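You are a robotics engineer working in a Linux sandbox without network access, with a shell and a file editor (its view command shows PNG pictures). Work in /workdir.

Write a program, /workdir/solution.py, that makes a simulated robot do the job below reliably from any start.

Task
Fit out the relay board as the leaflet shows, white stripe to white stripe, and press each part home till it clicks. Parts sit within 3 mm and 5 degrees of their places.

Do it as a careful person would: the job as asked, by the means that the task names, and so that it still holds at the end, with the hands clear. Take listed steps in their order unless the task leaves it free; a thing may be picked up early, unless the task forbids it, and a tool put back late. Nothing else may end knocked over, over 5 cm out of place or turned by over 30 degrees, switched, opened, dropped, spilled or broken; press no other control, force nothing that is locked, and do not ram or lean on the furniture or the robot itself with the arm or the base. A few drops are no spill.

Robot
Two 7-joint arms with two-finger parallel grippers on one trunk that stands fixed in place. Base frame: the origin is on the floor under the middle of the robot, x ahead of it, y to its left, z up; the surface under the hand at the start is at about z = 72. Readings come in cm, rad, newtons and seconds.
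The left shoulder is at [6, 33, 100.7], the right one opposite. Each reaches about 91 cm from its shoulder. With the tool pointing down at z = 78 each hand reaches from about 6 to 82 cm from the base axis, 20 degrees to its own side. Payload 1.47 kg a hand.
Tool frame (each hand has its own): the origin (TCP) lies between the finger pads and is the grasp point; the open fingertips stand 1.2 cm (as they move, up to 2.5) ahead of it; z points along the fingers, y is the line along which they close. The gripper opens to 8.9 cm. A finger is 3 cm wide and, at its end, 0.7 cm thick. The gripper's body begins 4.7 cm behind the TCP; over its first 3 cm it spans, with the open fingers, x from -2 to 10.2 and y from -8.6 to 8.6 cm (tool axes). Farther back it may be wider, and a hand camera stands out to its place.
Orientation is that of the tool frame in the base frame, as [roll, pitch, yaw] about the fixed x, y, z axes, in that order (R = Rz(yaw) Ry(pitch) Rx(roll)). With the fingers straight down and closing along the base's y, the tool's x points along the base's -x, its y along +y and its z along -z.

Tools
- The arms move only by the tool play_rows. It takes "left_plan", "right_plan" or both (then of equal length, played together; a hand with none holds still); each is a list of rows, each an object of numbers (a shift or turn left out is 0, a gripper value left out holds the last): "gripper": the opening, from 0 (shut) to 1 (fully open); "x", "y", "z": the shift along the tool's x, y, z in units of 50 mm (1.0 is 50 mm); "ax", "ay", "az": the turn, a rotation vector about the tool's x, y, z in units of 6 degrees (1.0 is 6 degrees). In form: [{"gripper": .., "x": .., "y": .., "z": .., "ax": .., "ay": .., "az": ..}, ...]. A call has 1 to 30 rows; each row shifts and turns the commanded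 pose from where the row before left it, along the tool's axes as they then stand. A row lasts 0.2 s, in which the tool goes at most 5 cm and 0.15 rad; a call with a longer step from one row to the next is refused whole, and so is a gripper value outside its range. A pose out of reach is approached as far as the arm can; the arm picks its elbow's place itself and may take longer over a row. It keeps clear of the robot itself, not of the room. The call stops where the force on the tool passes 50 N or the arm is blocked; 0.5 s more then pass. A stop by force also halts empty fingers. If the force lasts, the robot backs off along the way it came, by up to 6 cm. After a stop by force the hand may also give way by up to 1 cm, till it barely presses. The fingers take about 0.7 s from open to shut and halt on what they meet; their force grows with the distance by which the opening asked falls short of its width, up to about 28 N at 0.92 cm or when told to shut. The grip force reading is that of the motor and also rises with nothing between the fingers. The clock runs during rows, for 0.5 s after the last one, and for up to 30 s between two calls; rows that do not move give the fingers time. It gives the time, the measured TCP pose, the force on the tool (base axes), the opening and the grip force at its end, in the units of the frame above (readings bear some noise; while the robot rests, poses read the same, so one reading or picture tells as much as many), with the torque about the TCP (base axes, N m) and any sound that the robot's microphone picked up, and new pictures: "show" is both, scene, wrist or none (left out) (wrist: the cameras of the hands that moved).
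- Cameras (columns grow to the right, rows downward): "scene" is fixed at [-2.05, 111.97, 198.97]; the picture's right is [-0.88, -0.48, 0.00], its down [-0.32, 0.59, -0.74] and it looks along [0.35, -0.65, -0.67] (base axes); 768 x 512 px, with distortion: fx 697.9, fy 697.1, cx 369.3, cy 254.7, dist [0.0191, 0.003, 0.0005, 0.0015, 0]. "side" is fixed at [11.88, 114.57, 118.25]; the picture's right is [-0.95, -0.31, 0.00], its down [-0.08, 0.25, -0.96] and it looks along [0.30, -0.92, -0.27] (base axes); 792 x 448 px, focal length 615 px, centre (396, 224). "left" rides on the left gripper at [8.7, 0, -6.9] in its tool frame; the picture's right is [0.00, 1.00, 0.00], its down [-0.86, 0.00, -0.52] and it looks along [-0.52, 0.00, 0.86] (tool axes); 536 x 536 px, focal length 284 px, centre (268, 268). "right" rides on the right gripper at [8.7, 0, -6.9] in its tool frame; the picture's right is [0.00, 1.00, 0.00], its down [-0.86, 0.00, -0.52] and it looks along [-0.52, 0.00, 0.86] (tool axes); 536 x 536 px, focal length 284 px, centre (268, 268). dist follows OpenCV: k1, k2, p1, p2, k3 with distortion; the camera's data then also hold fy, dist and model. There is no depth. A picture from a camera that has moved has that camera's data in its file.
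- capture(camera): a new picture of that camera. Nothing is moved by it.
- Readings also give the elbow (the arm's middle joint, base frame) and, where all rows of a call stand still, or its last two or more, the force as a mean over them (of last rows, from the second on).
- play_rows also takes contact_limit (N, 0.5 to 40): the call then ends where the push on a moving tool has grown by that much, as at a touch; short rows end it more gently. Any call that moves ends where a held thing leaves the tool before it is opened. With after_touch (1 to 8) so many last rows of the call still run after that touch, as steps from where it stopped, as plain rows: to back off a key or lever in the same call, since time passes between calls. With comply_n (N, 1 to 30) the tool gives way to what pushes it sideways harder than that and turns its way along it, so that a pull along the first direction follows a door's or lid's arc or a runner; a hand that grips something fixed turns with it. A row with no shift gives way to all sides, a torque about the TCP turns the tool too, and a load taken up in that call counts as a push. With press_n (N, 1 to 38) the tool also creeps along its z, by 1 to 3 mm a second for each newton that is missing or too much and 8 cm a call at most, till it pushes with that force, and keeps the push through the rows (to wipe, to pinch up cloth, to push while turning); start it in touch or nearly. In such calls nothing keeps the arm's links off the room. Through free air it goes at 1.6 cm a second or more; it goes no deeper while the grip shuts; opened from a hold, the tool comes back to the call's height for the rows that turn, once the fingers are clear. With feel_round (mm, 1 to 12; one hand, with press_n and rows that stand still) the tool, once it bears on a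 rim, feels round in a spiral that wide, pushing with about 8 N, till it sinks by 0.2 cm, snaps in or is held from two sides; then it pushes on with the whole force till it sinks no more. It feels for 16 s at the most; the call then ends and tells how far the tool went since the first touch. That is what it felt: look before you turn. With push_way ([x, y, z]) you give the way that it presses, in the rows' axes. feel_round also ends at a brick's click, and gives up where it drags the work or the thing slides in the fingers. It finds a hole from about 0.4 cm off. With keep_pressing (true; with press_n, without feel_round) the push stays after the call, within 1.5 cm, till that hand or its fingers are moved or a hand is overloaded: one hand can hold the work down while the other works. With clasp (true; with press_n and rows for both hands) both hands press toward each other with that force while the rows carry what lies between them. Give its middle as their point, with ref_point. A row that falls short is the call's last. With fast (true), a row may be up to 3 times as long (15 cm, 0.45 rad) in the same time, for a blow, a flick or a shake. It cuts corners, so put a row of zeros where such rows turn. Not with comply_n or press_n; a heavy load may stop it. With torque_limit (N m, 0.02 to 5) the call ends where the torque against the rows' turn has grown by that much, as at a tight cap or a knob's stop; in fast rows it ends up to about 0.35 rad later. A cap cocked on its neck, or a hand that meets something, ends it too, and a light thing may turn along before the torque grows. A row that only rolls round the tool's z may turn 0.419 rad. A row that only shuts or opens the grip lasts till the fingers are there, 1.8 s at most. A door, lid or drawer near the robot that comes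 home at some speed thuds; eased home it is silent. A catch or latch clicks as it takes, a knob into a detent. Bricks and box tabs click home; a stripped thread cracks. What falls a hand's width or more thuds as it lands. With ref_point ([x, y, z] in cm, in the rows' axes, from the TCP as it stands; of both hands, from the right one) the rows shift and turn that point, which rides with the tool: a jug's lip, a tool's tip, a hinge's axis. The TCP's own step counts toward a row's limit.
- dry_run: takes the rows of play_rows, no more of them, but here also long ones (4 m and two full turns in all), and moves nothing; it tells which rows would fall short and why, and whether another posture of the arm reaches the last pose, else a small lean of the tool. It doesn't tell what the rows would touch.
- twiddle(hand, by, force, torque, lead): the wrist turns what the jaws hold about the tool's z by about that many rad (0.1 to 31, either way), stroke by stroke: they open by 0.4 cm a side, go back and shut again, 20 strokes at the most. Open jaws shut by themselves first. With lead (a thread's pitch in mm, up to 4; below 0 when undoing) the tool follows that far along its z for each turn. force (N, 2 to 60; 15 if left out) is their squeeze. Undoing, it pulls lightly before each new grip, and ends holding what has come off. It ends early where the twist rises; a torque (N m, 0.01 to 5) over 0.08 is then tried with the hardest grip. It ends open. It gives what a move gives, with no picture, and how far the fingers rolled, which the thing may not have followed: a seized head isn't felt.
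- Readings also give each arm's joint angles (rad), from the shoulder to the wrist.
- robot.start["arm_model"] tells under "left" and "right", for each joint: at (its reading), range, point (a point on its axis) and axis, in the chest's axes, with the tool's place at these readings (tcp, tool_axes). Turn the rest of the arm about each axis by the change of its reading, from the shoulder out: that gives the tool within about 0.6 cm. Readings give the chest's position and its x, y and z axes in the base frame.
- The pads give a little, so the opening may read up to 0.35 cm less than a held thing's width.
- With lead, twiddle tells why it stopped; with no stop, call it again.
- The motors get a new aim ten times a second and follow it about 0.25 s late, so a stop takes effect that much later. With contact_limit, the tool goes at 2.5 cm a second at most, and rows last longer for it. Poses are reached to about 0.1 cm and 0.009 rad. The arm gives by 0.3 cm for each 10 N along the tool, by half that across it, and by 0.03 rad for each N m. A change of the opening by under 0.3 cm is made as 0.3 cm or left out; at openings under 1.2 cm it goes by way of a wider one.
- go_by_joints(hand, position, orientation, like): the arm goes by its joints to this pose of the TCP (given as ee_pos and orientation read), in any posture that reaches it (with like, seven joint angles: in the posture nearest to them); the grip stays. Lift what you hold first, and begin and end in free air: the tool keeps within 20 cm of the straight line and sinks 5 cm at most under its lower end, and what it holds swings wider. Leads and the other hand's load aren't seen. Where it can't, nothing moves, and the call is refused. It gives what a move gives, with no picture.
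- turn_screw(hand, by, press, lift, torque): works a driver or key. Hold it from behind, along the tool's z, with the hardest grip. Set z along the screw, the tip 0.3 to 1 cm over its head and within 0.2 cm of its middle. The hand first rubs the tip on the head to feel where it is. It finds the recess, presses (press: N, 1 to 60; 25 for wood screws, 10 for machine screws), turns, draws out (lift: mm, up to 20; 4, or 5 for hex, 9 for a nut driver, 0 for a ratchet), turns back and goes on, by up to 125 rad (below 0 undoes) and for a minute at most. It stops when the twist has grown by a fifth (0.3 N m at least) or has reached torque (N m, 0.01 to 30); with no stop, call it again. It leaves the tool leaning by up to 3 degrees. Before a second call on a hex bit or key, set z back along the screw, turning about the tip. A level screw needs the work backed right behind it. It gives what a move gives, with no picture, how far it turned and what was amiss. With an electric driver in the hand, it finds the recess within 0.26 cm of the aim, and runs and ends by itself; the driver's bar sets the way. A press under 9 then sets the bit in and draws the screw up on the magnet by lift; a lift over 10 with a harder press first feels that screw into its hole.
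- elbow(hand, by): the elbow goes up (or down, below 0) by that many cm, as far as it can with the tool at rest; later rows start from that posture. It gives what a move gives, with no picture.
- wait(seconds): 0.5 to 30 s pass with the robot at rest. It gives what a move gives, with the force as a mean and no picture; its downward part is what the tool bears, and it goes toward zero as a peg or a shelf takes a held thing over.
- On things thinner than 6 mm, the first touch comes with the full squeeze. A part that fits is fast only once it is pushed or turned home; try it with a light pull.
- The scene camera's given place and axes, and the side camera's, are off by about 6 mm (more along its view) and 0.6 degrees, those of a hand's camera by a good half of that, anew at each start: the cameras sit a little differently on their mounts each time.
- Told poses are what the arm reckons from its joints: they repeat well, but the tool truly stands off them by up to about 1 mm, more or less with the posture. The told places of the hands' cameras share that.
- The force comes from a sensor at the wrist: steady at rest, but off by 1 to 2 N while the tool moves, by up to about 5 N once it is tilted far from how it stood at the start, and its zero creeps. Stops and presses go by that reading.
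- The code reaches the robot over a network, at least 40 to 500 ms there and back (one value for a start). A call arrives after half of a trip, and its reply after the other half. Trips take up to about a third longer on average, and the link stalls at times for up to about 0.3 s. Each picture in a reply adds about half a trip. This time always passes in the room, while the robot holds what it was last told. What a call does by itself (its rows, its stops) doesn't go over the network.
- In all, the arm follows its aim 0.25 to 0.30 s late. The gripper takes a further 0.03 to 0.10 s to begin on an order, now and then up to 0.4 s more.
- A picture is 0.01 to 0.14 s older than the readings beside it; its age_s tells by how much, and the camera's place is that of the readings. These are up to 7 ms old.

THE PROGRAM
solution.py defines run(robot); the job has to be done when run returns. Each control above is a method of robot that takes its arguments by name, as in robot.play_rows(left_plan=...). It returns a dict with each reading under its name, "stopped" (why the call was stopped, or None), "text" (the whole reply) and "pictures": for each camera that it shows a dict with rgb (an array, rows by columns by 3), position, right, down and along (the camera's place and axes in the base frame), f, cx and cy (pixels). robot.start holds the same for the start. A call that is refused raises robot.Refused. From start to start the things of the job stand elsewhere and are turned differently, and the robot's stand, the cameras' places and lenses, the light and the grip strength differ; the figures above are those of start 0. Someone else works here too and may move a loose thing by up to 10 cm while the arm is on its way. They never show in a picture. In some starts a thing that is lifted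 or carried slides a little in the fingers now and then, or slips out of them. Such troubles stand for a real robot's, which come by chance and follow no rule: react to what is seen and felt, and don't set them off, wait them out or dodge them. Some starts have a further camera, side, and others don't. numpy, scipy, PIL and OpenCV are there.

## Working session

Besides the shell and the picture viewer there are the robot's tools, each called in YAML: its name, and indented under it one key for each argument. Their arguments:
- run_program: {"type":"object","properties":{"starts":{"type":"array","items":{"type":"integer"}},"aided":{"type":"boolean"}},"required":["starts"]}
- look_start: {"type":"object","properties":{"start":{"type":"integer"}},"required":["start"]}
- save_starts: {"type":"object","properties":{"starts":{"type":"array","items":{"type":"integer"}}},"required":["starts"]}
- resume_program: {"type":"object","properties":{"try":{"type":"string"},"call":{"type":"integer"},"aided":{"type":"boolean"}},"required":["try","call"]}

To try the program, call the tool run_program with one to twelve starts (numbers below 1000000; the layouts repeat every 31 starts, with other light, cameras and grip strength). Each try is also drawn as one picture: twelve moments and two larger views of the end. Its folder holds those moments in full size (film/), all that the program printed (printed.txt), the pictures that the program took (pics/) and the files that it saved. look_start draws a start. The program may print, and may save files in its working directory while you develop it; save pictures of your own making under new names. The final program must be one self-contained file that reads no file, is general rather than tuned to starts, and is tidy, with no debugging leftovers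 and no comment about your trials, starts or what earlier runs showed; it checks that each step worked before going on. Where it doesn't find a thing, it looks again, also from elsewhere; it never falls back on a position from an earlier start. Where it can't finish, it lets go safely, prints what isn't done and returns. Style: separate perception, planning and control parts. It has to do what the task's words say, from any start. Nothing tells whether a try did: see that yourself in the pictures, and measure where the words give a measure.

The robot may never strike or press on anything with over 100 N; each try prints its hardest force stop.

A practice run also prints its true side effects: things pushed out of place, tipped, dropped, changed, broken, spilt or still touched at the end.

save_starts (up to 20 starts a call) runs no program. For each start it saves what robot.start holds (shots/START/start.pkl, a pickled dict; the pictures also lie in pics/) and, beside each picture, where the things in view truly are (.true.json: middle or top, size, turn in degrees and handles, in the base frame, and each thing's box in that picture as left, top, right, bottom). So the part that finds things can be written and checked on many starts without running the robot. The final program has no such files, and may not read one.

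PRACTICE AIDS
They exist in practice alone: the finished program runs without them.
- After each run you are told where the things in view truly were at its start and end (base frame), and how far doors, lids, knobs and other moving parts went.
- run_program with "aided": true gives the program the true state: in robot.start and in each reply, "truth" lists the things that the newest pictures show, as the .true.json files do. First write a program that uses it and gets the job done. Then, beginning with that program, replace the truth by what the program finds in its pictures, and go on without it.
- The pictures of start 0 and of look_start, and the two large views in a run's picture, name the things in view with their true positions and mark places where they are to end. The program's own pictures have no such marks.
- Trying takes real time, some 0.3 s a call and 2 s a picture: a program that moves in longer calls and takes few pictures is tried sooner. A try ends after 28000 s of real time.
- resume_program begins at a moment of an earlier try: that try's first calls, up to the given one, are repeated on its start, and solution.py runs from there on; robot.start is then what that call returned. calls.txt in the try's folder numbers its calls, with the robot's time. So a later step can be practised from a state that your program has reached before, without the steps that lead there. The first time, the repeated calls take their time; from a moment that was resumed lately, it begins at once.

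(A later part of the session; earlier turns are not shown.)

```bash
cd /workdir; sed -n 1330,1765p solution.py
```

```text
        tip, pointing = tools[:, None, :3, 3], tools[:, None, :3, 2]
        swivel = np.radians(SWIVELS)[:, None]
        upper, fore = np.linalg.norm(UPPER_ARM), np.linalg.norm(FOREARM)
        to_wrist = tip - WRIST[2] * pointing - self.shoulder + 0 * swivel
        offset = -square_to(to_wrist, pointing)
        for _ in range(30):
            length = np.linalg.norm(to_wrist - WRIST[0] * offset, axis=-1, keepdims=True)
            line = (to_wrist - WRIST[0] * offset) / length
            up = square_to(Z, line)
            out = np.cos(swivel) * up + np.sin(swivel) * self.side * np.cross(up, line)
            rise = corner(upper, length, fore) + np.arctan2(UPPER_ARM[0], UPPER_ARM[2])
            fall = corner(fore, length, upper) + np.arctan2(-FOREARM[0], FOREARM[2])
            fore_axis = np.cos(fall) * line - np.sin(fall) * out
            offset = unit(0.3 * offset - 0.7 * square_to(fore_axis, pointing))
        hinge = np.cross(out, line)
        upper_link, fore_link = (np.stack([np.cross(hinge, axis), hinge, axis], -1) for axis in
                                 (np.cos(rise) * line + np.sin(rise) * out, fore_axis))
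        wrist = zyz_angles(np.swapaxes(fore_link, -1, -2) @ (tools[:, None, :3, :3] * FLANGE), 1)
        joints = np.concatenate([np.dstack([zyz_angles(upper_link, sign), rise + fall, wrist])
                                 for sign in (1, -1)], 1) * self.signs
        return joints, self.holds(joints, tools[:, None])


# ======================================================================================
# Planning: postures, routes, grasps and hand-overs
# ======================================================================================

DOWN = frame(np.diag([1.0, -1.0, -1.0]))
CAMERA_SEAT = np.array([8.7, 0, -6.9])
CAMERA_TILT = 31.1
JOINT_WEIGHTS = np.array([0.5, 1, 0.5, 1, 0.5, 0.5, 0.1])
APPROACH = 6.0
WAY_IN = np.array([APPROACH, 2, -0.3])
LIFT = 7.0
RELEASE = 0.55
LEAST_GAP = 0.12
LEAST_ARM_GAP = 0.8
MEETING_PLACES = [(45, 0, 10), (45, 0, 13), (51, 0, 13), (39, 0, 11), (45, 8, 12), (45, -8, 12)]

# A goal is a tool pose with the posture to take there. A grasp is the tool's pose in a part's
# frame, with the part's width between the pads and the opening with which to come in.
Goal = namedtuple("Goal", "tool joints cost")
Grasp = namedtuple("Grasp", "pose width opening")
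Insertion = namedtuple("Insertion", "cost hand roll lean joints")
Pick = namedtuple("Pick", "hand grasp goal purpose")
Pass = namedtuple("Pass", "giving taking insertion grasp")


def first(count, options):
    return itertools.islice(options, count)


def back_off(tool, distance):
    return tool @ frame(position=np.multiply.outer(distance, -Z))


def raised(tool, height):
    return frame(position=np.multiply.outer(height, Z)) @ tool


def slant(tools):
    """Degrees by which the fingers don't point straight down."""
    return np.degrees(np.arccos(np.clip(-tools[..., 2, 2], -1, 1)))


def grip_width(kind, closing):
    """A part's width along a direction of its frame."""
    return 2 * (kind.half[0] if kind.round else kind.corners[:, np.abs(closing[:2]).argmax()].max())


def top_grasp(kind, roll, lean, cover):
    """The grasp from above, with the camera turned by roll from the stripe."""
    pose = shift(0, 0, kind.top - cover) @ turn(Z, roll) @ DOWN @ turn(Y, lean)
    width = grip_width(kind, pose[:3, 1])
    spare = PAD_HALF * abs(np.sin(np.radians(lean)))
    return Grasp(back_off(pose, fingertip(width) + 0.6 * spare), width, width + 1.3)


def taking_grasp(kind, giving, insertion):
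    """The deepest grasp for an insertion that keeps clear of the giving hand, and its cost."""
    giver = placed(giving.pose, hand_boxes(giving.width))
    for tool in back_off(giving.pose, np.array([0, 2, 5])):
        giver += placed(tool, hand_boxes(giving.width + 2 * RELEASE))
    for less in (0, 0.1, 0.2, 0.3, 0.4):
        taking = top_grasp(kind, insertion.roll, insertion.lean, kind.covers[1] - less)
        tools = back_off(taking.pose, np.array([0, 2, APPROACH]))
        if all(clearance(tools, hand_boxes(width), giver, 0.3).min() > 0.2
               for width in (taking.width, taking.opening)):
            return taking, 3 * less
    return None, None


def passing_grasps(part):
    """Tool poses in a part's frame that pinch its pin end and leave its top free.

    Returns the poses, the widths and the costs.
    """
    kind, rows = part.kind, []
    near_square = np.add.outer((0, 90, 180, 270), (0, -5, 5, -10, 10)).ravel()
    rolls = range(0, 360, 10) if kind.round else near_square
    from_side = frame(np.c_[-Z, -Y, -X])
    lying = abs(part.pose[2, 2]) < 0.7
    for roll, lean in itertools.product(rolls, [-5, 5, *range(-40, 41, 10)]):
        facing = turn(Z, roll) @ from_side @ turn(Y, lean)
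        tilt = slant(part.pose @ facing)
        if tilt > (42 if lying else 72):
            continue
        width = grip_width(kind, facing[:3, 1])
        square = roll if kind.round else 90 * np.round(roll / 90)
        deep = 0.35 if kind.round else grip_width(kind, turn(Z, square)[:3, 0]) / 2
        faces = [ground_grid((0.05 - deep, deep), (0.05 - kind.top, kind.top), side, 0.1)
                 for side in (width / 2, -width / 2)]
        faces = carry(turn(Z, square), np.reshape(faces, (2, -1, 3))[..., [0, 2, 1]])
        edge = kind.covers[0] - kind.top - 0.6 * deep * np.tan(np.radians(abs(lean)))
        pivot = shift(0, 0, edge) @ facing @ shift(PAD_HALF, 0, 0)
        local = carry(inverse(pivot), faces)
        depths = np.arange(-1.0, (1.0 if kind.round else deep) + 0.1, 0.1)
        under = (np.abs(local[..., 0]) < PAD_HALF) & (local[..., 2] < depths[:, None, None])
        full = 2 * deep * kind.covers[0]
        for depth, area in zip(depths, 0.01 * under.sum(2).min(1)):
            if area > min(0.6 * full, 0.9) * (1.5 if kind.round else 1):
                cost = 2 * max(0, 1 - area / full) + (tilt / 35) ** 2 + (lean / 25) ** 2 * lying
                cost += abs(roll - square) / 6 + kind.round * max(0, 0.9 - depth)
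                rows.append((back_off(pivot, fingertip(width) - depth), width, cost))
    return rows


def any_grasps(part):
    """Tool poses in a part's frame whose pads meet it at two places opposite each other.

    Such a grasp is good enough to carry the part elsewhere. Returns what passing_grasps does.
    """
    rows, skin = [], part.kind.surface
    asides, depths = np.array(list(itertools.product(np.arange(-1.6, 1.7, 0.4),
                                                     np.arange(-1.2, 1.3, 0.2)))).T
    leans = [np.eye(4)] + [turn(Z, way) @ turn(X, tilt) @ turn(Z, -way)
                           for tilt in (15, 30) for way in range(0, 360, 60)]
    heading = np.degrees(np.arctan2(part.pose[1, 2], part.pose[0, 2]))
    for lean, yaw in itertools.product(leans, range(0, 180, 10)):
        facing = frame(part.pose[:3, :3].T) @ turn(Z, heading) @ lean @ turn(Z, yaw) @ DOWN
        local = carry(inverse(facing), skin)
        x, y, z = local.T
        inward = np.minimum(PAD_HALF - np.abs(x - asides[:, None]), depths[:, None] - z)
        ends, rims, patches = [], 0, []
        for side in (1, -1):
            reach = np.where(inward > 0.22, side * y, -9)
            ends.append(reach.max(1))
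            rims = np.maximum(rims, np.where(inward > -0.08, side * y, -9).max(1) - ends[-1])
            touching = (reach > ends[-1][:, None] - 0.05)[..., None]
            patches.append([pick(np.where(touching, local[:, ::2], far), 1)
                            for pick, far in ((np.min, 9), (np.max, -9))])
        (low_a, high_a), (low_b, high_b) = patches
        overlap = np.minimum(high_a, high_b) - np.maximum(low_a, low_b)
        width = np.ceil((ends[0] + ends[1]) * 10) / 10
        skew = np.linalg.norm(np.minimum(overlap, 0), axis=1) / np.maximum(width, 0.1)
        cost = 6 * skew - np.clip(overlap, 0, 0.7).sum(1) + (slant(lean @ DOWN) / 35) ** 2
        cost += 0.5 * np.abs(asides) + np.maximum(0, 0.5 - depths)
        for i in np.nonzero((width > 0.7) & (rims < 0.07) & (skew < 0.3))[0]:
            pose = facing @ shift(asides[i], (ends[0][i] - ends[1][i]) / 2,
                                  depths[i] - fingertip(width[i]))
            rows += [(pose, width[i], cost[i]), (pose @ turn(Z, 180), width[i], cost[i])]
    return rows


class Planner:
    """Chooses poses and postures that the arms reach and that keep clear of everything."""

    def __init__(self, room, hands):
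        self.room, self.hands = room, hands
        self.rests = {}
        for hand in hands.values():
            side = hand.arm.side
            tool = shift(36, 33 * side, room.table + 26) @ turn(Z, 140 * side) @ DOWN
            self.rests[hand] = self.reach(hand, tool[None], alone=True, like=np.zeros(7))

    def other(self, hand):
        return self.hands[OTHER[hand.name]]

    def arm_gap(self, hand, joints, other_joints=None):
        """For each posture, the gap between the arm and the room or the other arm."""
        balls, other, room = hand.arm.balls(joints), self.other(hand), self.room
        tall = [box for box in room.obstacles() if box.pose[2, 3] + box.half[2] > room.table + 9]
        gaps = [box_distance(box, balls) for box in tall + [room.slab(4)]]
        if other_joints is not None:
            to_balls = np.linalg.norm(balls[..., None, :] - other.arm.balls(other_joints), axis=-1)
            other_hand = placed(other.arm.tool(other_joints), other.boxes)
            gaps += [(to_balls - BALLS[:, 4]).min(-1) - 2]
            gaps += [box_distance(box, balls) - 1 for box in other_hand]
        return (np.min(gaps, 0) - BALLS[:, 4]).min(-1)

    def reach(self, hand, tools, other_joints=None, alone=False, like=None):
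        """The best posture at the first tool pose from which the arm follows the rest, or None.

        It keeps clear of the other arm, as that stands or in other_joints, unless it is alone.
        It is near to the posture like, or else to the present one.
        """
        (joints,), (valid,) = hand.arm.solve(tools[:1])
        if not valid.any():
            return None
        joints, swivel = joints[valid], np.tile(SWIVELS, 2)[valid]
        joints = np.array([*itertools.accumulate(tools[1:], hand.arm.follow, initial=joints)])
        smooth = np.abs(joints - joints[0]).max((0, 2)) < 0.9
        valid = smooth & hand.arm.holds(joints, tools[:, None]).all(0)
        if other_joints is None and not alone:
            other_joints = self.other(hand).joints
        gap = self.arm_gap(hand, joints, other_joints).min(0)
        strain = 4 * np.maximum(0, 0.95 - joints[..., 3]) + 4 * np.maximum(0, 0.5 - joints[..., 5])
        strain += 3 * np.maximum(0, np.abs(joints[..., ::2]) - [2.6, 1.8, 2.6, 2.6]).sum(-1)
        cost = strain.max(0) + 0.3 * np.maximum(0, 4 - gap) + (swivel / 45) ** 2
        travel = np.abs(joints[0] - (hand.joints if like is None else like)) @ JOINT_WEIGHTS
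        valid &= gap > LEAST_ARM_GAP
        best = np.where(valid, cost + 0.4 * travel, np.inf).argmin()
        return Goal(tools[0], joints[0, best], cost[best]) if valid[best] else None

    def can_slide(self, hand, tool):
        """Whether the arm keeps clear when the tool goes straight to a pose from where it is."""
        joints = hand.arm.follow(hand.joints, tool)
        return self.arm_gap(hand, joints, self.other(hand).joints) > LEAST_ARM_GAP

    def surroundings(self, hand):
        """What a travelling hand has to keep clear of."""
        other = self.other(hand)
        return self.room.obstacles() + [self.room.slab(3.2)] + placed(other.tool, other.boxes)

    def route(self, hand, goal):
        """Postures through which the arm gets to a goal by its joints, or None."""
        obstacles, other = self.surroundings(hand), self.other(hand)
        other_balls = other.arm.balls(other.joints)

        def gaps(joints):
            tools = hand.arm.tool(joints)
            inside = carry(inverse(tools), other_balls)
            to_arm = np.min([box_distance(box, inside) - BALLS[:, 4] for box in hand.boxes], (0, 2))
            to_room = np.minimum(clearance(tools, hand.boxes, obstacles), to_arm - 1)
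            return np.c_[to_room, self.arm_gap(hand, joints, other.joints)]

        at_start, at_goal = gaps(np.array([hand.joints, goal.joints]))
        if at_goal.min() < 0.4:
            return None
        needed = np.minimum(1.8, np.minimum(at_start, at_goal) - 0.15)

        @functools.cache
        def clear(i, j):
            steps = int(np.abs(stops[i] - stops[j]) @ [25, 40, 25, 30, 15, 20, 8]) + 3
            joints = np.linspace(stops[i], stops[j], min(steps, 90))
            path = hand.arm.tool(joints)[:, :3, 3]
            stray = np.linalg.norm(path - np.linspace(path[0], path[-1], len(path)), axis=1).max()
            if stray > 17 or path[:, 2].min() < path[[0, -1], 2].min() - 4:
                return False
            return not hand.refused(stops[i], stops[j]) and (gaps(joints) > needed).all()

        stops = [hand.joints, goal.joints]
        if clear(0, 1):
            return stops[1:]
        stops += self.detours(hand, goal)
        vias = range(2, len(stops))
        paths = [(0, *some, 1) for count in (1, 2) for some in itertools.permutations(vias, count)]
        paths.sort(key=lambda path: len(path) + np.abs(np.diff(np.take(stops, path, 0).T)).sum())
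        for path in paths:
            if all(clear(i, j) for i, j in zip(path, path[1:])):
                return [stops[i] for i in path[1:]]
        return None

    def detours(self, hand, goal):
        """Postures with the hand higher and nearer to the robot than on its way to a goal."""
        for share in (0, 0.5, 1):
            joints = hand.joints + share * (goal.joints - hand.joints)
            tool = hand.arm.tool(joints)
            inward = unit((hand.arm.shoulder + 30 * X - tool[:3, 3]) * [1, 0.5, 0])
            moves = np.array([(0, 5), (6, 5), (4, 12), (14, 10), (24, 14)]) @ [inward, Z]
            for postures, valid in zip(*hand.arm.solve(frame(position=moves) @ tool)):
                if valid.any():
                    postures = postures[valid]
                    cost = np.abs(postures - joints).sum(1)
                    cost += np.maximum(0, 3 - self.arm_gap(hand, postures, self.other(hand).joints))
                    yield postures[cost.argmin()]

    def looks(self, hand, target, distance, yaw, earlier=()):
        """Goals from which the camera sees a place, the best first; yaw is the camera's side."""
        off_axis = np.radians(CAMERA_TILT - (12 if distance > 21 else 3))
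        outward = unit((target - hand.arm.shoulder) * [1, 1, 0])
        options = list(itertools.product(range(-165, 181, 15), (0, 12, 24, 36, -12), (1, 1.25)))
        turned, lean, farther = np.array(options).T
        tools = turn(np.cross(outward, Z), lean) @ turn(Z, yaw + turned) @ DOWN
        rays = tools[:, :3, :3] @ [np.sin(off_axis), 0, -np.cos(off_axis)]
        eyes = target + distance * farther[:, None] * rays
        tools[:, :3, 3] = eyes - tools[:, :3, :3] @ CAMERA_SEAT
        cost = np.abs(turned) / 40 + np.abs(lean) / 18 + 4 * (farther - 1)
        for view in earlier:
            newness = np.linalg.norm(rays - unit(view.eye - target), axis=1)
            cost += 10 * np.maximum(0, 0.65 - newness)
        cost += 5 * hidden(eyes, target + Z, self.room.fixtures + [self.room.slab(-1)])
        free = clearance(tools, hand.boxes, self.surroundings(hand)) > 1.8
        for i in sorted(np.nonzero(free)[0], key=cost.__getitem__):
            goal = self.reach(hand, tools[[i]])
            if goal and goal.cost < 3:
                yield goal

    def insertions(self, part, socket):
        """The ways in which a hand can hold a part to press it into its socket, the best first."""
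        kind, obstacles = part.kind, self.room.obstacles(part)
        seat, found = self.room.seat(kind, socket), []
        rolls = range(-105, 106, 15) if kind.round else (0, 90, 180, 270)
        for roll, lean in itertools.product(rolls, (0, 8, -8, 16, -16)):
            grasp = top_grasp(kind, roll, lean, kind.covers[1])
            tools = raised(seat @ grasp.pose, WAY_IN)
            boxes = hand_boxes(grasp.width + 2 * RELEASE)
            gap = clearance(tools, boxes, obstacles).min()
            cost = abs(lean) / 12 + max(0, 1 - gap)
            cost += abs(roll) / 60 if kind.round else (grasp.width > grip_width(kind, X)) * 0.5
            for hand in self.hands.values():
                goal = gap > 0.25 and self.reach(hand, tools, alone=True)
                if goal:
                    found.append(Insertion(cost + goal.cost, hand, roll, lean, goal.joints))
        return sorted(found, key=lambda insertion: insertion.cost)

    def passes(self, giver, kind, grasp, insertions):
        """Ways to pass on a part that the giver has in this grasp, the best first."""
        taker, choices = self.other(giver), []
        for insertion in [insertion for insertion in insertions if insertion.hand is taker][:25]:
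            taking, cost = taking_grasp(kind, grasp, insertion)
            if taking:
                choices.append((insertion.cost + cost, insertion, taking))
        choices.sort(key=lambda choice: choice[0])
        side, options = giver.arm.side, []
        for (cost, insertion, taking), tip, swing, spin, (x, y, z) in itertools.product(
                choices[:5], (25, 35, 45, 55, 65), (0, 25, -25), (0, 25, -25), MEETING_PLACES):
            facing = turn(Z, swing) @ turn(X, -side * tip) @ turn(Z, 90 * side) @ DOWN
            part = facing @ inverse(grasp.pose)
            part = frame(part[:3, :3], (x, y, self.room.table + z)) @ turn(Z, spin)
            slants = slant(part @ np.array([grasp.pose, taking.pose]))
            extra = ((slants / 45) ** 2).sum() + abs(swing) / 50 + (abs(x - 45) + abs(y) + z) / 20
            options.append((cost + extra, part, insertion, taking))
        options.sort(key=lambda option: option[0])
        obstacles = self.room.obstacles() + [self.room.slab(2)]
        for _, part, insertion, taking in options[:150]:
            giving = back_off(part @ grasp.pose, np.array([0, APPROACH]))
            coming = back_off(part @ taking.pose, np.array([APPROACH, 0]))
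            if clearance(np.r_[giving, coming], hand_boxes(4.5), obstacles).min() > 1.5:
                give = self.reach(giver, giving, alone=True)
                if give and give.cost < 1.5:
                    take = self.reach(taker, coming, give.joints, like=insertion.joints)
                    if take and take.cost < 1.5:
                        yield Pass(give, take, insertion, taking)

    def picks(self, part, insertions):
        """Ways to pick a part up, the best first: to insert it, to pass it on, or to shift it."""
        kind, obstacles = part.kind, self.room.obstacles(part)
        for _, hand, roll, lean, _ in insertions if part.pose[2, 2] > 0.9 else ():
            grasp = top_grasp(kind, roll, lean, kind.covers[1])
            tools = back_off(part.pose @ grasp.pose, np.array([APPROACH, 2, 0]))
            goal = self.reach(hand, tools, alone=True)
            if goal and clearance(tools, hand_boxes(grasp.opening), obstacles).min() > LEAST_GAP:
                yield Pick(hand, grasp, goal, "insert")
        givers = {self.other(insertion.hand): insertion.cost for insertion in insertions[::-1]}
        for hand, grasp, goal in first(20, self.grasps(part, passing_grasps(part), givers)):
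            if goal.cost < 3 and next(self.passes(hand, kind, grasp, insertions), None):
                yield Pick(hand, grasp, goal, "pass")
        either = dict.fromkeys(self.hands.values(), 0)
        for hand, grasp, goal in first(20, self.grasps(part, any_grasps(part), either)):
            if next(self.set_downs(hand, part, grasp), None):
                yield Pick(hand, grasp, goal, "shift")

    def grasps(self, part, rows, hands):
        """Those of the grasps that one of the hands can make; hands maps each to an extra cost."""
        if not rows:
            return
        poses, widths, costs = map(np.array, zip(*rows))
        tools, obstacles, options = part.pose @ poses, self.room.obstacles(part), []
        for width in set(widths):
            rows = np.nonzero(widths == width)[0]
            rows = rows[clearance(tools[rows], hand_boxes(width), [self.room.slab(0)]) > 0.13]
            shut = clearance(tools[rows], hand_boxes(width), obstacles, 0.6)
            rows, shut = rows[shut > LEAST_GAP], shut[shut > LEAST_GAP]
            for spare in (0.6, 0.35, 0.22) if len(rows) else ():
                boxes = hand_boxes(width + 2 * spare)
                way = [back_off(tools[rows], distance) for distance in (0, 2.5, APPROACH)]
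                gap = np.min([shut] + [clearance(stage, boxes, obstacles, 0.6) for stage in way], 0)
                cost, free = costs[rows] + 3 * (0.6 - spare) + 4 * (0.6 - gap), gap > LEAST_GAP
                options += [(own + extra, i, hand, width + 2 * spare)
                            for own, i in zip(cost[free], rows[free])
                            for hand, extra in hands.items()]
        options.sort(key=lambda option: option[0])
        tried, queue = set(), []
        for cost, i, hand, opening in options + [(np.inf, None, None, None)]:
            while queue and queue[0][0] <= cost:
                yield heapq.heappop(queue)[2]
            key = hand and (hand.name, *np.round(poses[i, :3, :3], 2).ravel())
            if key and key not in tried:
                tried.add(key)
                way = np.array([back_off(tools[i], APPROACH), tools[i], raised(tools[i], LIFT)])
                goal = self.reach(hand, way, self.rests[self.other(hand)].joints)
                if goal and self.clear_of_rest(hand, tools[i]):
                    found = hand, Grasp(poses[i], widths[i], opening), goal
                    heapq.heappush(queue, (cost + goal.cost, len(tried), found))

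    def clear_of_rest(self, hand, tool):
        """Whether a hand at this pose, or above it, keeps clear of the other at rest."""
        boxes = hand_boxes(FULL_OPEN)
        resting = placed(self.rests[self.other(hand)].tool, boxes)
        return clearance(raised(tool, np.array([0, 8.0])), boxes, resting, 4.0).min() > 3.5

    def set_downs(self, hand, part, grasp):
        """Goals above bare table, with the tool pose that lays the part down there."""
        room, kind = self.room, part.kind
        facing = frame(hand.tool[:3, :3]) @ inverse(grasp.pose) if hand.load else part.pose
        up = facing[2, :3] * ([1, 1, abs(facing[2, 2]) > 0.8] if kind.round else 1)
        if not kind.round or up[2]:
            up = np.sign(up) * (np.abs(up) == np.abs(up).max())
        flat = frame(Rotation.align_vectors(Z, unit(up))[0].as_matrix())
        heading = np.degrees(np.arctan2(-flat[1, 2], -flat[0, 2]))
        on_round_side = kind.round and not up[2]
        lowest = kind.half[0] if on_round_side else -carry(flat, kind.corners)[:, 2].min()
        spots = ground_grid((34, 56), (-22, 23), room.table, 2.0).reshape(-1, 3)
        bare = ndimage.uniform_filter(np.float32(room.bare > 0.4 * room.seen), 9)
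        cells = ((spots - room.grid[0, 0])[:, :2] / 0.5).astype(int)
        gap = np.min([box_distance(box, spots + Z) for box in room.obstacles(part)], 0)
        cost = np.maximum(0, 7 - gap) + np.linalg.norm(spots[:, :2] - [44, 0], axis=1) / 8
        cost += 5 * (1 - bare[cells[:, 0], cells[:, 1]])
        boxes = hand_boxes(grasp.width + 2 * RELEASE)
        for i, yaw in itertools.product(cost.argsort()[:8], (0, 45, -45, 90, -90, 135, -135, 180)):
            tool = shift(spots[i] + lowest * Z) @ turn(Z, yaw - heading) @ flat @ grasp.pose
            tool = raised(tool, max(0, 0.1 - clearance(tool[None], boxes, [room.slab(0)])[0]))
            tools = raised(tool, np.array([APPROACH, 0]))
            free = clearance(tools, boxes, room.obstacles(part)).min() > 0.5
            if free and self.clear_of_rest(hand, tool):
                goal = self.reach(hand, tools, self.rests[self.other(hand)].joints)
                if goal and goal.cost < 1.5:
                    yield goal


# ======================================================================================
# Control: the robot's tools
# ======================================================================================

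ROW_SHIFT, ROW_TURN, MOST_ROWS = 5.0, np.radians(6), 30
```

run_program:
  starts: [21700,21702,21704,21705,21707,21708,21710,21711]
  aided: false

```text
start 21700: the program ran to its end; ended at 559 s after 289 calls; force stops 0; side effects: none; picture: runs/037_start21700/film.png
truly, at the start (base frame, cm): red relay middle [63.4, -36.7, 73.4], turned -24.0 degrees; blue relay middle [51.3, 32.4, 73.4], turned 69.0 degrees; blue relay middle [42.6, 10.5, 73.4], turned -76.0 degrees; blue relay middle [43.7, -24.5, 73.4], turned -148.0 degrees; terminal block middle [51.6, 17.5, 72.7], turned -21.0 degrees; yellow fuse middle [46.9, 5.1, 72.5], turned -64.0 degrees; large capacitor middle [75.1, -30.3, 73.5], turned -149.0 degrees; left parts holder middle [63.0, 20.5, 72.8], turned -90.0 degrees; right parts holder middle [63.0, -24.5, 72.8], turned -90.0 degrees; new coil middle [61.5, 42.5, 74.5], turned -65.0 degrees
truly, at the end (base frame, cm): red relay middle [69.5, 6.1, 75.5], turned -90.0 degrees; blue relay middle [69.5, -10.1, 75.5], turned -90.0 degrees; blue relay middle [69.5, 0.7, 75.5], turned -90.0 degrees; blue relay middle [69.5, -4.7, 75.5], turned -90.0 degrees; terminal block middle [62.9, 4.8, 75.2], turned -90.0 degrees; yellow fuse middle [62.9, -2.0, 75.2], turned 90.0 degrees; large capacitor middle [62.9, -8.8, 76.1], turned -90.0 degrees; new coil middle [61.5, 42.5, 74.5], turned -65.0 degrees; right parts holder middle [63.0, -24.5, 72.8], turned -90.0 degrees; left parts holder middle [63.0, 20.5, 72.8], turned -90.0 degrees; star knob middle [61.2, 65.0, 80.3], turned -90.0 degrees
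All parts are pressed home.

start 21702: the program ran to its end; ended at 555 s after 283 calls; force stops 0; side effects: none; picture: runs/037_start21702/film.png
truly, at the start (base frame, cm): red relay middle [47.2, -12.8, 73.4], turned 57.0 degrees; blue relay middle [51.1, 11.1, 73.4], turned 27.0 degrees; blue relay middle [71.2, -14.6, 73.9], turned -90.0 degrees; blue relay middle [52.1, 3.5, 73.4], turned -149.0 degrees; terminal block middle [53.4, -3.2, 72.7], turned -37.0 degrees; yellow fuse middle [73.1, 34.2, 72.5], turned -157.0 degrees; large capacitor middle [44.3, -5.3, 73.5], turned 141.0 degrees; left parts holder middle [63.0, 20.5, 72.8], turned -90.0 degrees; right parts holder middle [63.0, -24.5, 72.8], turned -90.0 degrees; new coil middle [61.5, 42.5, 74.5], turned -65.0 degrees
truly, at the end (base frame, cm): red relay middle [69.6, 6.1, 75.5], turned -90.0 degrees; blue relay middle [69.5, -4.7, 75.5], turned -90.0 degrees; blue relay middle [69.5, -10.1, 75.5], turned -90.0 degrees; blue relay middle [69.5, 0.7, 75.5], turned -90.0 degrees; terminal block middle [62.9, 4.8, 75.2], turned -90.0 degrees; yellow fuse middle [62.9, -2.0, 75.2], turned 90.0 degrees; large capacitor middle [62.9, -8.8, 76.1], turned -90.0 degrees; new coil middle [61.5, 42.5, 74.5], turned -65.0 degrees; right parts holder middle [63.0, -24.5, 72.8], turned -90.0 degrees; left parts holder middle [63.0, 20.5, 72.8], turned -90.0 degrees; star knob middle [61.2, 65.0, 80.3], turned -90.0 degrees
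All parts are pressed home.

start 21704: the program ran to its end; ended at 598 s after 286 calls; force stops 0; side effects: none; picture: runs/037_start21704/film.png
truly, at the start (base frame, cm): red relay middle [52.6, -14.9, 73.7], turned 179.0 degrees; blue relay middle [37.9, 13.0, 73.4], turned -174.0 degrees; blue relay middle [43.8, 1.8, 73.4], turned 37.0 degrees; blue relay middle [72.4, -21.8, 73.4], turned -10.0 degrees; terminal block middle [52.6, 34.0, 72.7], turned 137.0 degrees; yellow fuse middle [73.6, 26.5, 72.5], turned 14.0 degrees; large capacitor middle [52.8, -40.7, 73.5], turned -34.0 degrees; left parts holder middle [58.0, 20.5, 72.8], turned -90.0 degrees; right parts holder middle [58.0, -24.5, 72.8], turned -90.0 degrees; new coil middle [56.5, 42.5, 74.5], turned -65.0 degrees
truly, at the end (base frame, cm): red relay middle [64.5, 6.1, 75.5], turned -90.0 degrees; blue relay middle [64.5, -10.0, 75.5], turned -90.0 degrees; blue relay middle [64.5, 0.7, 75.5], turned -90.0 degrees; blue relay middle [64.5, -4.7, 75.5], turned -90.0 degrees; terminal block middle [57.9, 4.8, 75.2], turned -90.0 degrees; yellow fuse middle [57.9, -2.0, 75.2], turned -90.0 degrees; large capacitor middle [57.9, -8.8, 76.1], turned -90.0 degrees; new coil middle [56.5, 42.5, 74.5], turned -65.0 degrees; right parts holder middle [58.0, -24.5, 72.8], turned -90.0 degrees; left parts holder middle [58.0, 20.5, 72.8], turned -90.0 degrees
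All parts are pressed home.

start 21705: the program ran to its end; ended at 612 s after 301 calls; force stops 0; side effects: none; picture: runs/037_start21705/film.png
truly, at the start (base frame, cm): red relay middle [75.0, -20.5, 73.4], turned -175.0 degrees; blue relay middle [74.5, 24.1, 73.4], turned 59.0 degrees; blue relay middle [50.9, 10.7, 73.4], turned -117.0 degrees; blue relay middle [51.4, -31.7, 73.4], turned 113.0 degrees; terminal block middle [51.0, 4.4, 72.7], turned 160.0 degrees; yellow fuse middle [52.0, -10.9, 72.5], turned 45.0 degrees; large capacitor middle [41.1, -14.2, 73.5], turned 84.0 degrees; right parts holder middle [63.0, -24.5, 72.8], turned -90.0 degrees; left parts holder middle [63.0, 20.5, 72.8], turned -90.0 degrees; new coil middle [61.5, 42.5, 74.5], turned -65.0 degrees
truly, at the end (base frame, cm): red relay middle [69.5, 6.1, 75.5], turned -90.0 degrees; blue relay middle [69.5, -4.7, 75.5], turned -90.0 degrees; blue relay middle [69.5, -10.1, 75.5], turned -90.0 degrees; blue relay middle [69.5, 0.7, 75.5], turned -90.0 degrees; terminal block middle [62.9, 4.8, 75.2], turned -90.0 degrees; yellow fuse middle [62.9, -2.0, 75.2], turned 90.0 degrees; large capacitor middle [62.9, -8.8, 76.2], turned -90.0 degrees; new coil middle [61.5, 42.5, 74.5], turned -65.0 degrees; right parts holder middle [63.0, -24.5, 72.8], turned -90.0 degrees; left parts holder middle [63.0, 20.5, 72.8], turned -90.0 degrees; star knob middle [61.2, 65.0, 80.3], turned -90.0 degrees
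COIL 1: the fingers missed the blue relay
COIL 3: the blue relay isn't where it was
All parts are pressed home.

start 21707: the program ran to its end; ended at 727 s after 344 calls; force stops 0; side effects: none; picture: runs/037_start21707/film.png
truly, at the start (base frame, cm): red relay middle [48.8, -20.0, 73.4], turned 23.0 degrees; blue relay middle [49.8, 15.3, 73.4], turned -132.0 degrees; blue relay middle [52.4, -10.1, 73.7], turned -180.0 degrees; blue relay middle [60.4, -30.3, 73.9], turned -90.0 degrees; terminal block middle [69.0, 15.7, 72.7], turned 118.0 degrees; yellow fuse middle [53.5, -3.6, 72.9], turned -72.0 degrees; large capacitor middle [43.2, -22.2, 73.5], turned -82.0 degrees; left parts holder middle [58.0, 5.5, 72.8], turned -90.0 degrees; new coil middle [56.5, 27.5, 74.5], turned -65.0 degrees; right parts holder middle [58.0, -39.5, 72.8], turned -90.0 degrees
truly, at the end (base frame, cm): red relay middle [64.5, -8.9, 75.5], turned -90.0 degrees; blue relay middle [64.5, -19.6, 75.5], turned -90.0 degrees; blue relay middle [64.5, -14.2, 75.5], turned -90.0 degrees; blue relay middle [64.5, -25.0, 75.5], turned -90.0 degrees; terminal block middle [57.9, -10.2, 75.2], turned -90.0 degrees; yellow fuse middle [57.9, -17.0, 75.2], turned -90.0 degrees; large capacitor middle [57.9, -23.8, 76.1], turned -90.0 degrees; new coil middle [56.5, 27.5, 74.5], turned -65.0 degrees; right parts holder middle [58.0, -39.5, 72.8], turned -90.0 degrees; left parts holder middle [58.0, 5.5, 72.8], turned -90.0 degrees
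4700 uF: the capacitor slipped out of the right hand
All parts are pressed home.

start 21708: the program ran to its end; ended at 695 s after 343 calls; force stops 0; side effects: none; picture: runs/037_start21708/film.png
truly, at the start (base frame, cm): red relay middle [63.1, -45.7, 73.4], turned 179.0 degrees; blue relay middle [56.1, 28.8, 73.4], turned 79.0 degrees; blue relay middle [41.5, 22.1, 73.4], turned 6.0 degrees; blue relay middle [68.8, -29.0, 73.4], turned 98.0 degrees; terminal block middle [45.5, 6.7, 72.7], turned 104.0 degrees; yellow fuse middle [73.2, 18.7, 72.5], turned 18.0 degrees; large capacitor middle [42.5, -9.0, 73.5], turned -179.0 degrees; left parts holder middle [58.0, 15.5, 72.8], turned -90.0 degrees; right parts holder middle [58.0, -29.5, 72.8], turned -90.0 degrees; new coil middle [56.5, 37.5, 74.5], turned -65.0 degrees
truly, at the end (base frame, cm): red relay middle [64.5, 1.1, 75.5], turned -90.0 degrees; blue relay middle [64.5, -9.6, 75.5], turned -90.0 degrees; blue relay middle [64.5, -15.0, 75.5], turned -90.0 degrees; blue relay middle [64.5, -4.3, 75.5], turned -90.0 degrees; terminal block middle [57.9, -0.2, 75.2], turned -90.0 degrees; yellow fuse middle [57.9, -7.0, 75.2], turned -90.0 degrees; large capacitor middle [57.9, -13.8, 76.1], turned -90.0 degrees; new coil middle [56.5, 37.5, 74.5], turned -65.0 degrees; right parts holder middle [58.0, -29.5, 72.8], turned -90.0 degrees; left parts holder middle [58.0, 15.5, 72.8], turned -90.0 degrees
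MAIN: the red relay slipped out of the left hand
COIL 2: the blue relay slipped out of the right hand
All parts are pressed home.

start 21710: the program ran to its end; ended at 803 s after 325 calls; force stops 0; side effects: none; picture: runs/037_start21710/film.png
truly, at the start (base frame, cm): red relay middle [67.8, -32.0, 73.4], turned -179.0 degrees; blue relay middle [53.0, 0.4, 73.8], turned -178.0 degrees; blue relay middle [67.4, 23.8, 73.4], turned 79.0 degrees; blue relay middle [47.0, -15.8, 73.4], turned 87.0 degrees; terminal block middle [58.9, 6.1, 73.3], turned 163.0 degrees; yellow fuse middle [52.5, -9.5, 72.9], turned -100.0 degrees; large capacitor middle [58.2, -21.6, 73.7], turned -139.0 degrees; right parts holder middle [58.0, -29.5, 72.8], turned -90.0 degrees; left parts holder middle [58.0, 15.5, 72.8], turned -90.0 degrees; new coil middle [56.5, 37.5, 74.5], turned -65.0 degrees; filament spool middle [87.5, -42.5, 75.2], turned -90.0 degrees
truly, at the end (base frame, cm): red relay middle [64.6, 1.1, 75.5], turned -90.0 degrees; blue relay middle [64.5, -15.1, 75.5], turned -90.0 degrees; blue relay middle [64.5, -9.7, 75.5], turned -90.0 degrees; blue relay middle [64.5, -4.3, 75.5], turned -90.0 degrees; terminal block middle [57.9, -0.2, 75.2], turned -90.0 degrees; yellow fuse middle [57.9, -7.0, 75.2], turned 90.0 degrees; large capacitor middle [57.9, -13.8, 76.1], turned -90.0 degrees; new coil middle [56.5, 37.5, 74.5], turned -65.0 degrees; right parts holder middle [58.0, -29.5, 72.8], turned -90.0 degrees; left parts holder middle [58.0, 15.5, 72.8], turned -90.0 degrees
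All parts are pressed home.

start 21711: the program ran to its end; ended at 548 s after 279 calls; force stops 0; side effects: none; picture: runs/037_start21711/film.png
truly, at the start (base frame, cm): red relay middle [50.9, -12.6, 73.4], turned -42.0 degrees; blue relay middle [39.3, 25.1, 73.4], turned 45.0 degrees; blue relay middle [46.6, -3.7, 73.4], turned 73.0 degrees; blue relay middle [47.2, -23.1, 73.4], turned 155.0 degrees; terminal block middle [47.9, 9.4, 72.7], turned 134.0 degrees; yellow fuse middle [40.8, 1.4, 72.5], turned -93.0 degrees; large capacitor middle [61.4, -39.9, 73.5], turned 88.0 degrees; right parts holder middle [58.0, -24.5, 72.8], turned -90.0 degrees; left parts holder middle [58.0, 20.5, 72.8], turned -90.0 degrees; new coil middle [56.5, 42.5, 74.5], turned -65.0 degrees
truly, at the end (base frame, cm): red relay middle [64.5, 6.1, 75.5], turned -90.0 degrees; blue relay middle [64.5, -10.1, 75.5], turned -90.0 degrees; blue relay middle [64.5, 0.7, 75.5], turned -90.0 degrees; blue relay middle [64.5, -4.7, 75.5], turned -90.0 degrees; terminal block middle [57.9, 4.8, 75.2], turned -90.0 degrees; yellow fuse middle [57.9, -1.9, 75.2], turned -90.0 degrees; large capacitor middle [57.9, -8.8, 76.1], turned -90.0 degrees; new coil middle [56.5, 42.5, 74.5], turned -65.0 degrees; right parts holder middle [58.0, -24.5, 72.8], turned -90.0 degrees; left parts holder middle [58.0, 20.5, 72.8], turned -90.0 degrees; star knob middle [56.2, 65.0, 80.3], turned -90.0 degrees; coil clamp middle [61.5, 65.0, 79.9], turned -90.0 degrees
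All parts are pressed home.
```

```bash
cd /workdir/runs/037_start21708; ls; head -c 1500 calls.txt; echo; ls film | head -20
```

```text
calls.txt
film
film.png
pics
printed.txt
solution.py
1 6.5 s go_by_joints
2 8.3 s go_by_joints
3 8.5 s capture
4 10.1 s go_by_joints
5 10.3 s capture
6 16.5 s go_by_joints
7 16.6 s capture
8 19.1 s go_by_joints
9 19.2 s capture
10 22.2 s go_by_joints
11 22.3 s capture
12 25.3 s go_by_joints
13 25.4 s capture
14 28.0 s go_by_joints
15 28.1 s capture
16 35.4 s go_by_joints
17 35.5 s capture
18 37.0 s go_by_joints
19 37.1 s capture
20 39.2 s go_by_joints
21 45.7 s go_by_joints
22 45.8 s capture
23 52.1 s go_by_joints
24 52.2 s capture
25 54.8 s go_by_joints
26 54.9 s capture
27 58.0 s go_by_joints
28 58.2 s capture
29 62.4 s go_by_joints
30 62.5 s capture
31 64.6 s go_by_joints
32 64.7 s capture
33 71.3 s go_by_joints
34 71.4 s capture
35 73.3 s go_by_joints
36 73.4 s capture
37 98.7 s go_by_joints
38 101.3 s go_by_joints
39 101.4 s capture
40 103.1 s go_by_joints
41 105.8 s go_by_joints
42 108.6 s go_by_joints
43 108.8 s capture
44 111.6 s play_rows
45 114.7 s go_by_joints
46 114.8 s capture
47 118.0 s play_rows
48 119.1 s play_rows
49 120.5 s play_rows
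50 121.6 s play_rows
51 124.9 s go_by_joints
52 129.1 s go_by_joints
53 129.3 s capture
54 129.5 s capture
55 131.8 s play_rows
56 134.9 s play_rows
57 135.9 s play_rows
58 137.0 s play_rows
59 138.1 s play_rows
60 140.6 s go_by_joints
61 142.5 s go_by_joints
62 146.1 s go_by_joints
63 147.3 s play_rows
64 153.8 s go_by_joints
65 153.9 s capture
66 159.8 s go_by_joints
67 159.9 s capture
68 165.0 s go_by_joints
69 166.4 s play_rows
70 168.8 s go_by_joints
71 169.0 s capture
72 171
00_0s.png
01_28s.png
02_58s.png
03_106s.png
04_132s.png
05_176s.png
06_234s.png
07_291s.png
08_362s.png
09_454s.png
10_563s.png
11_695s.png
```

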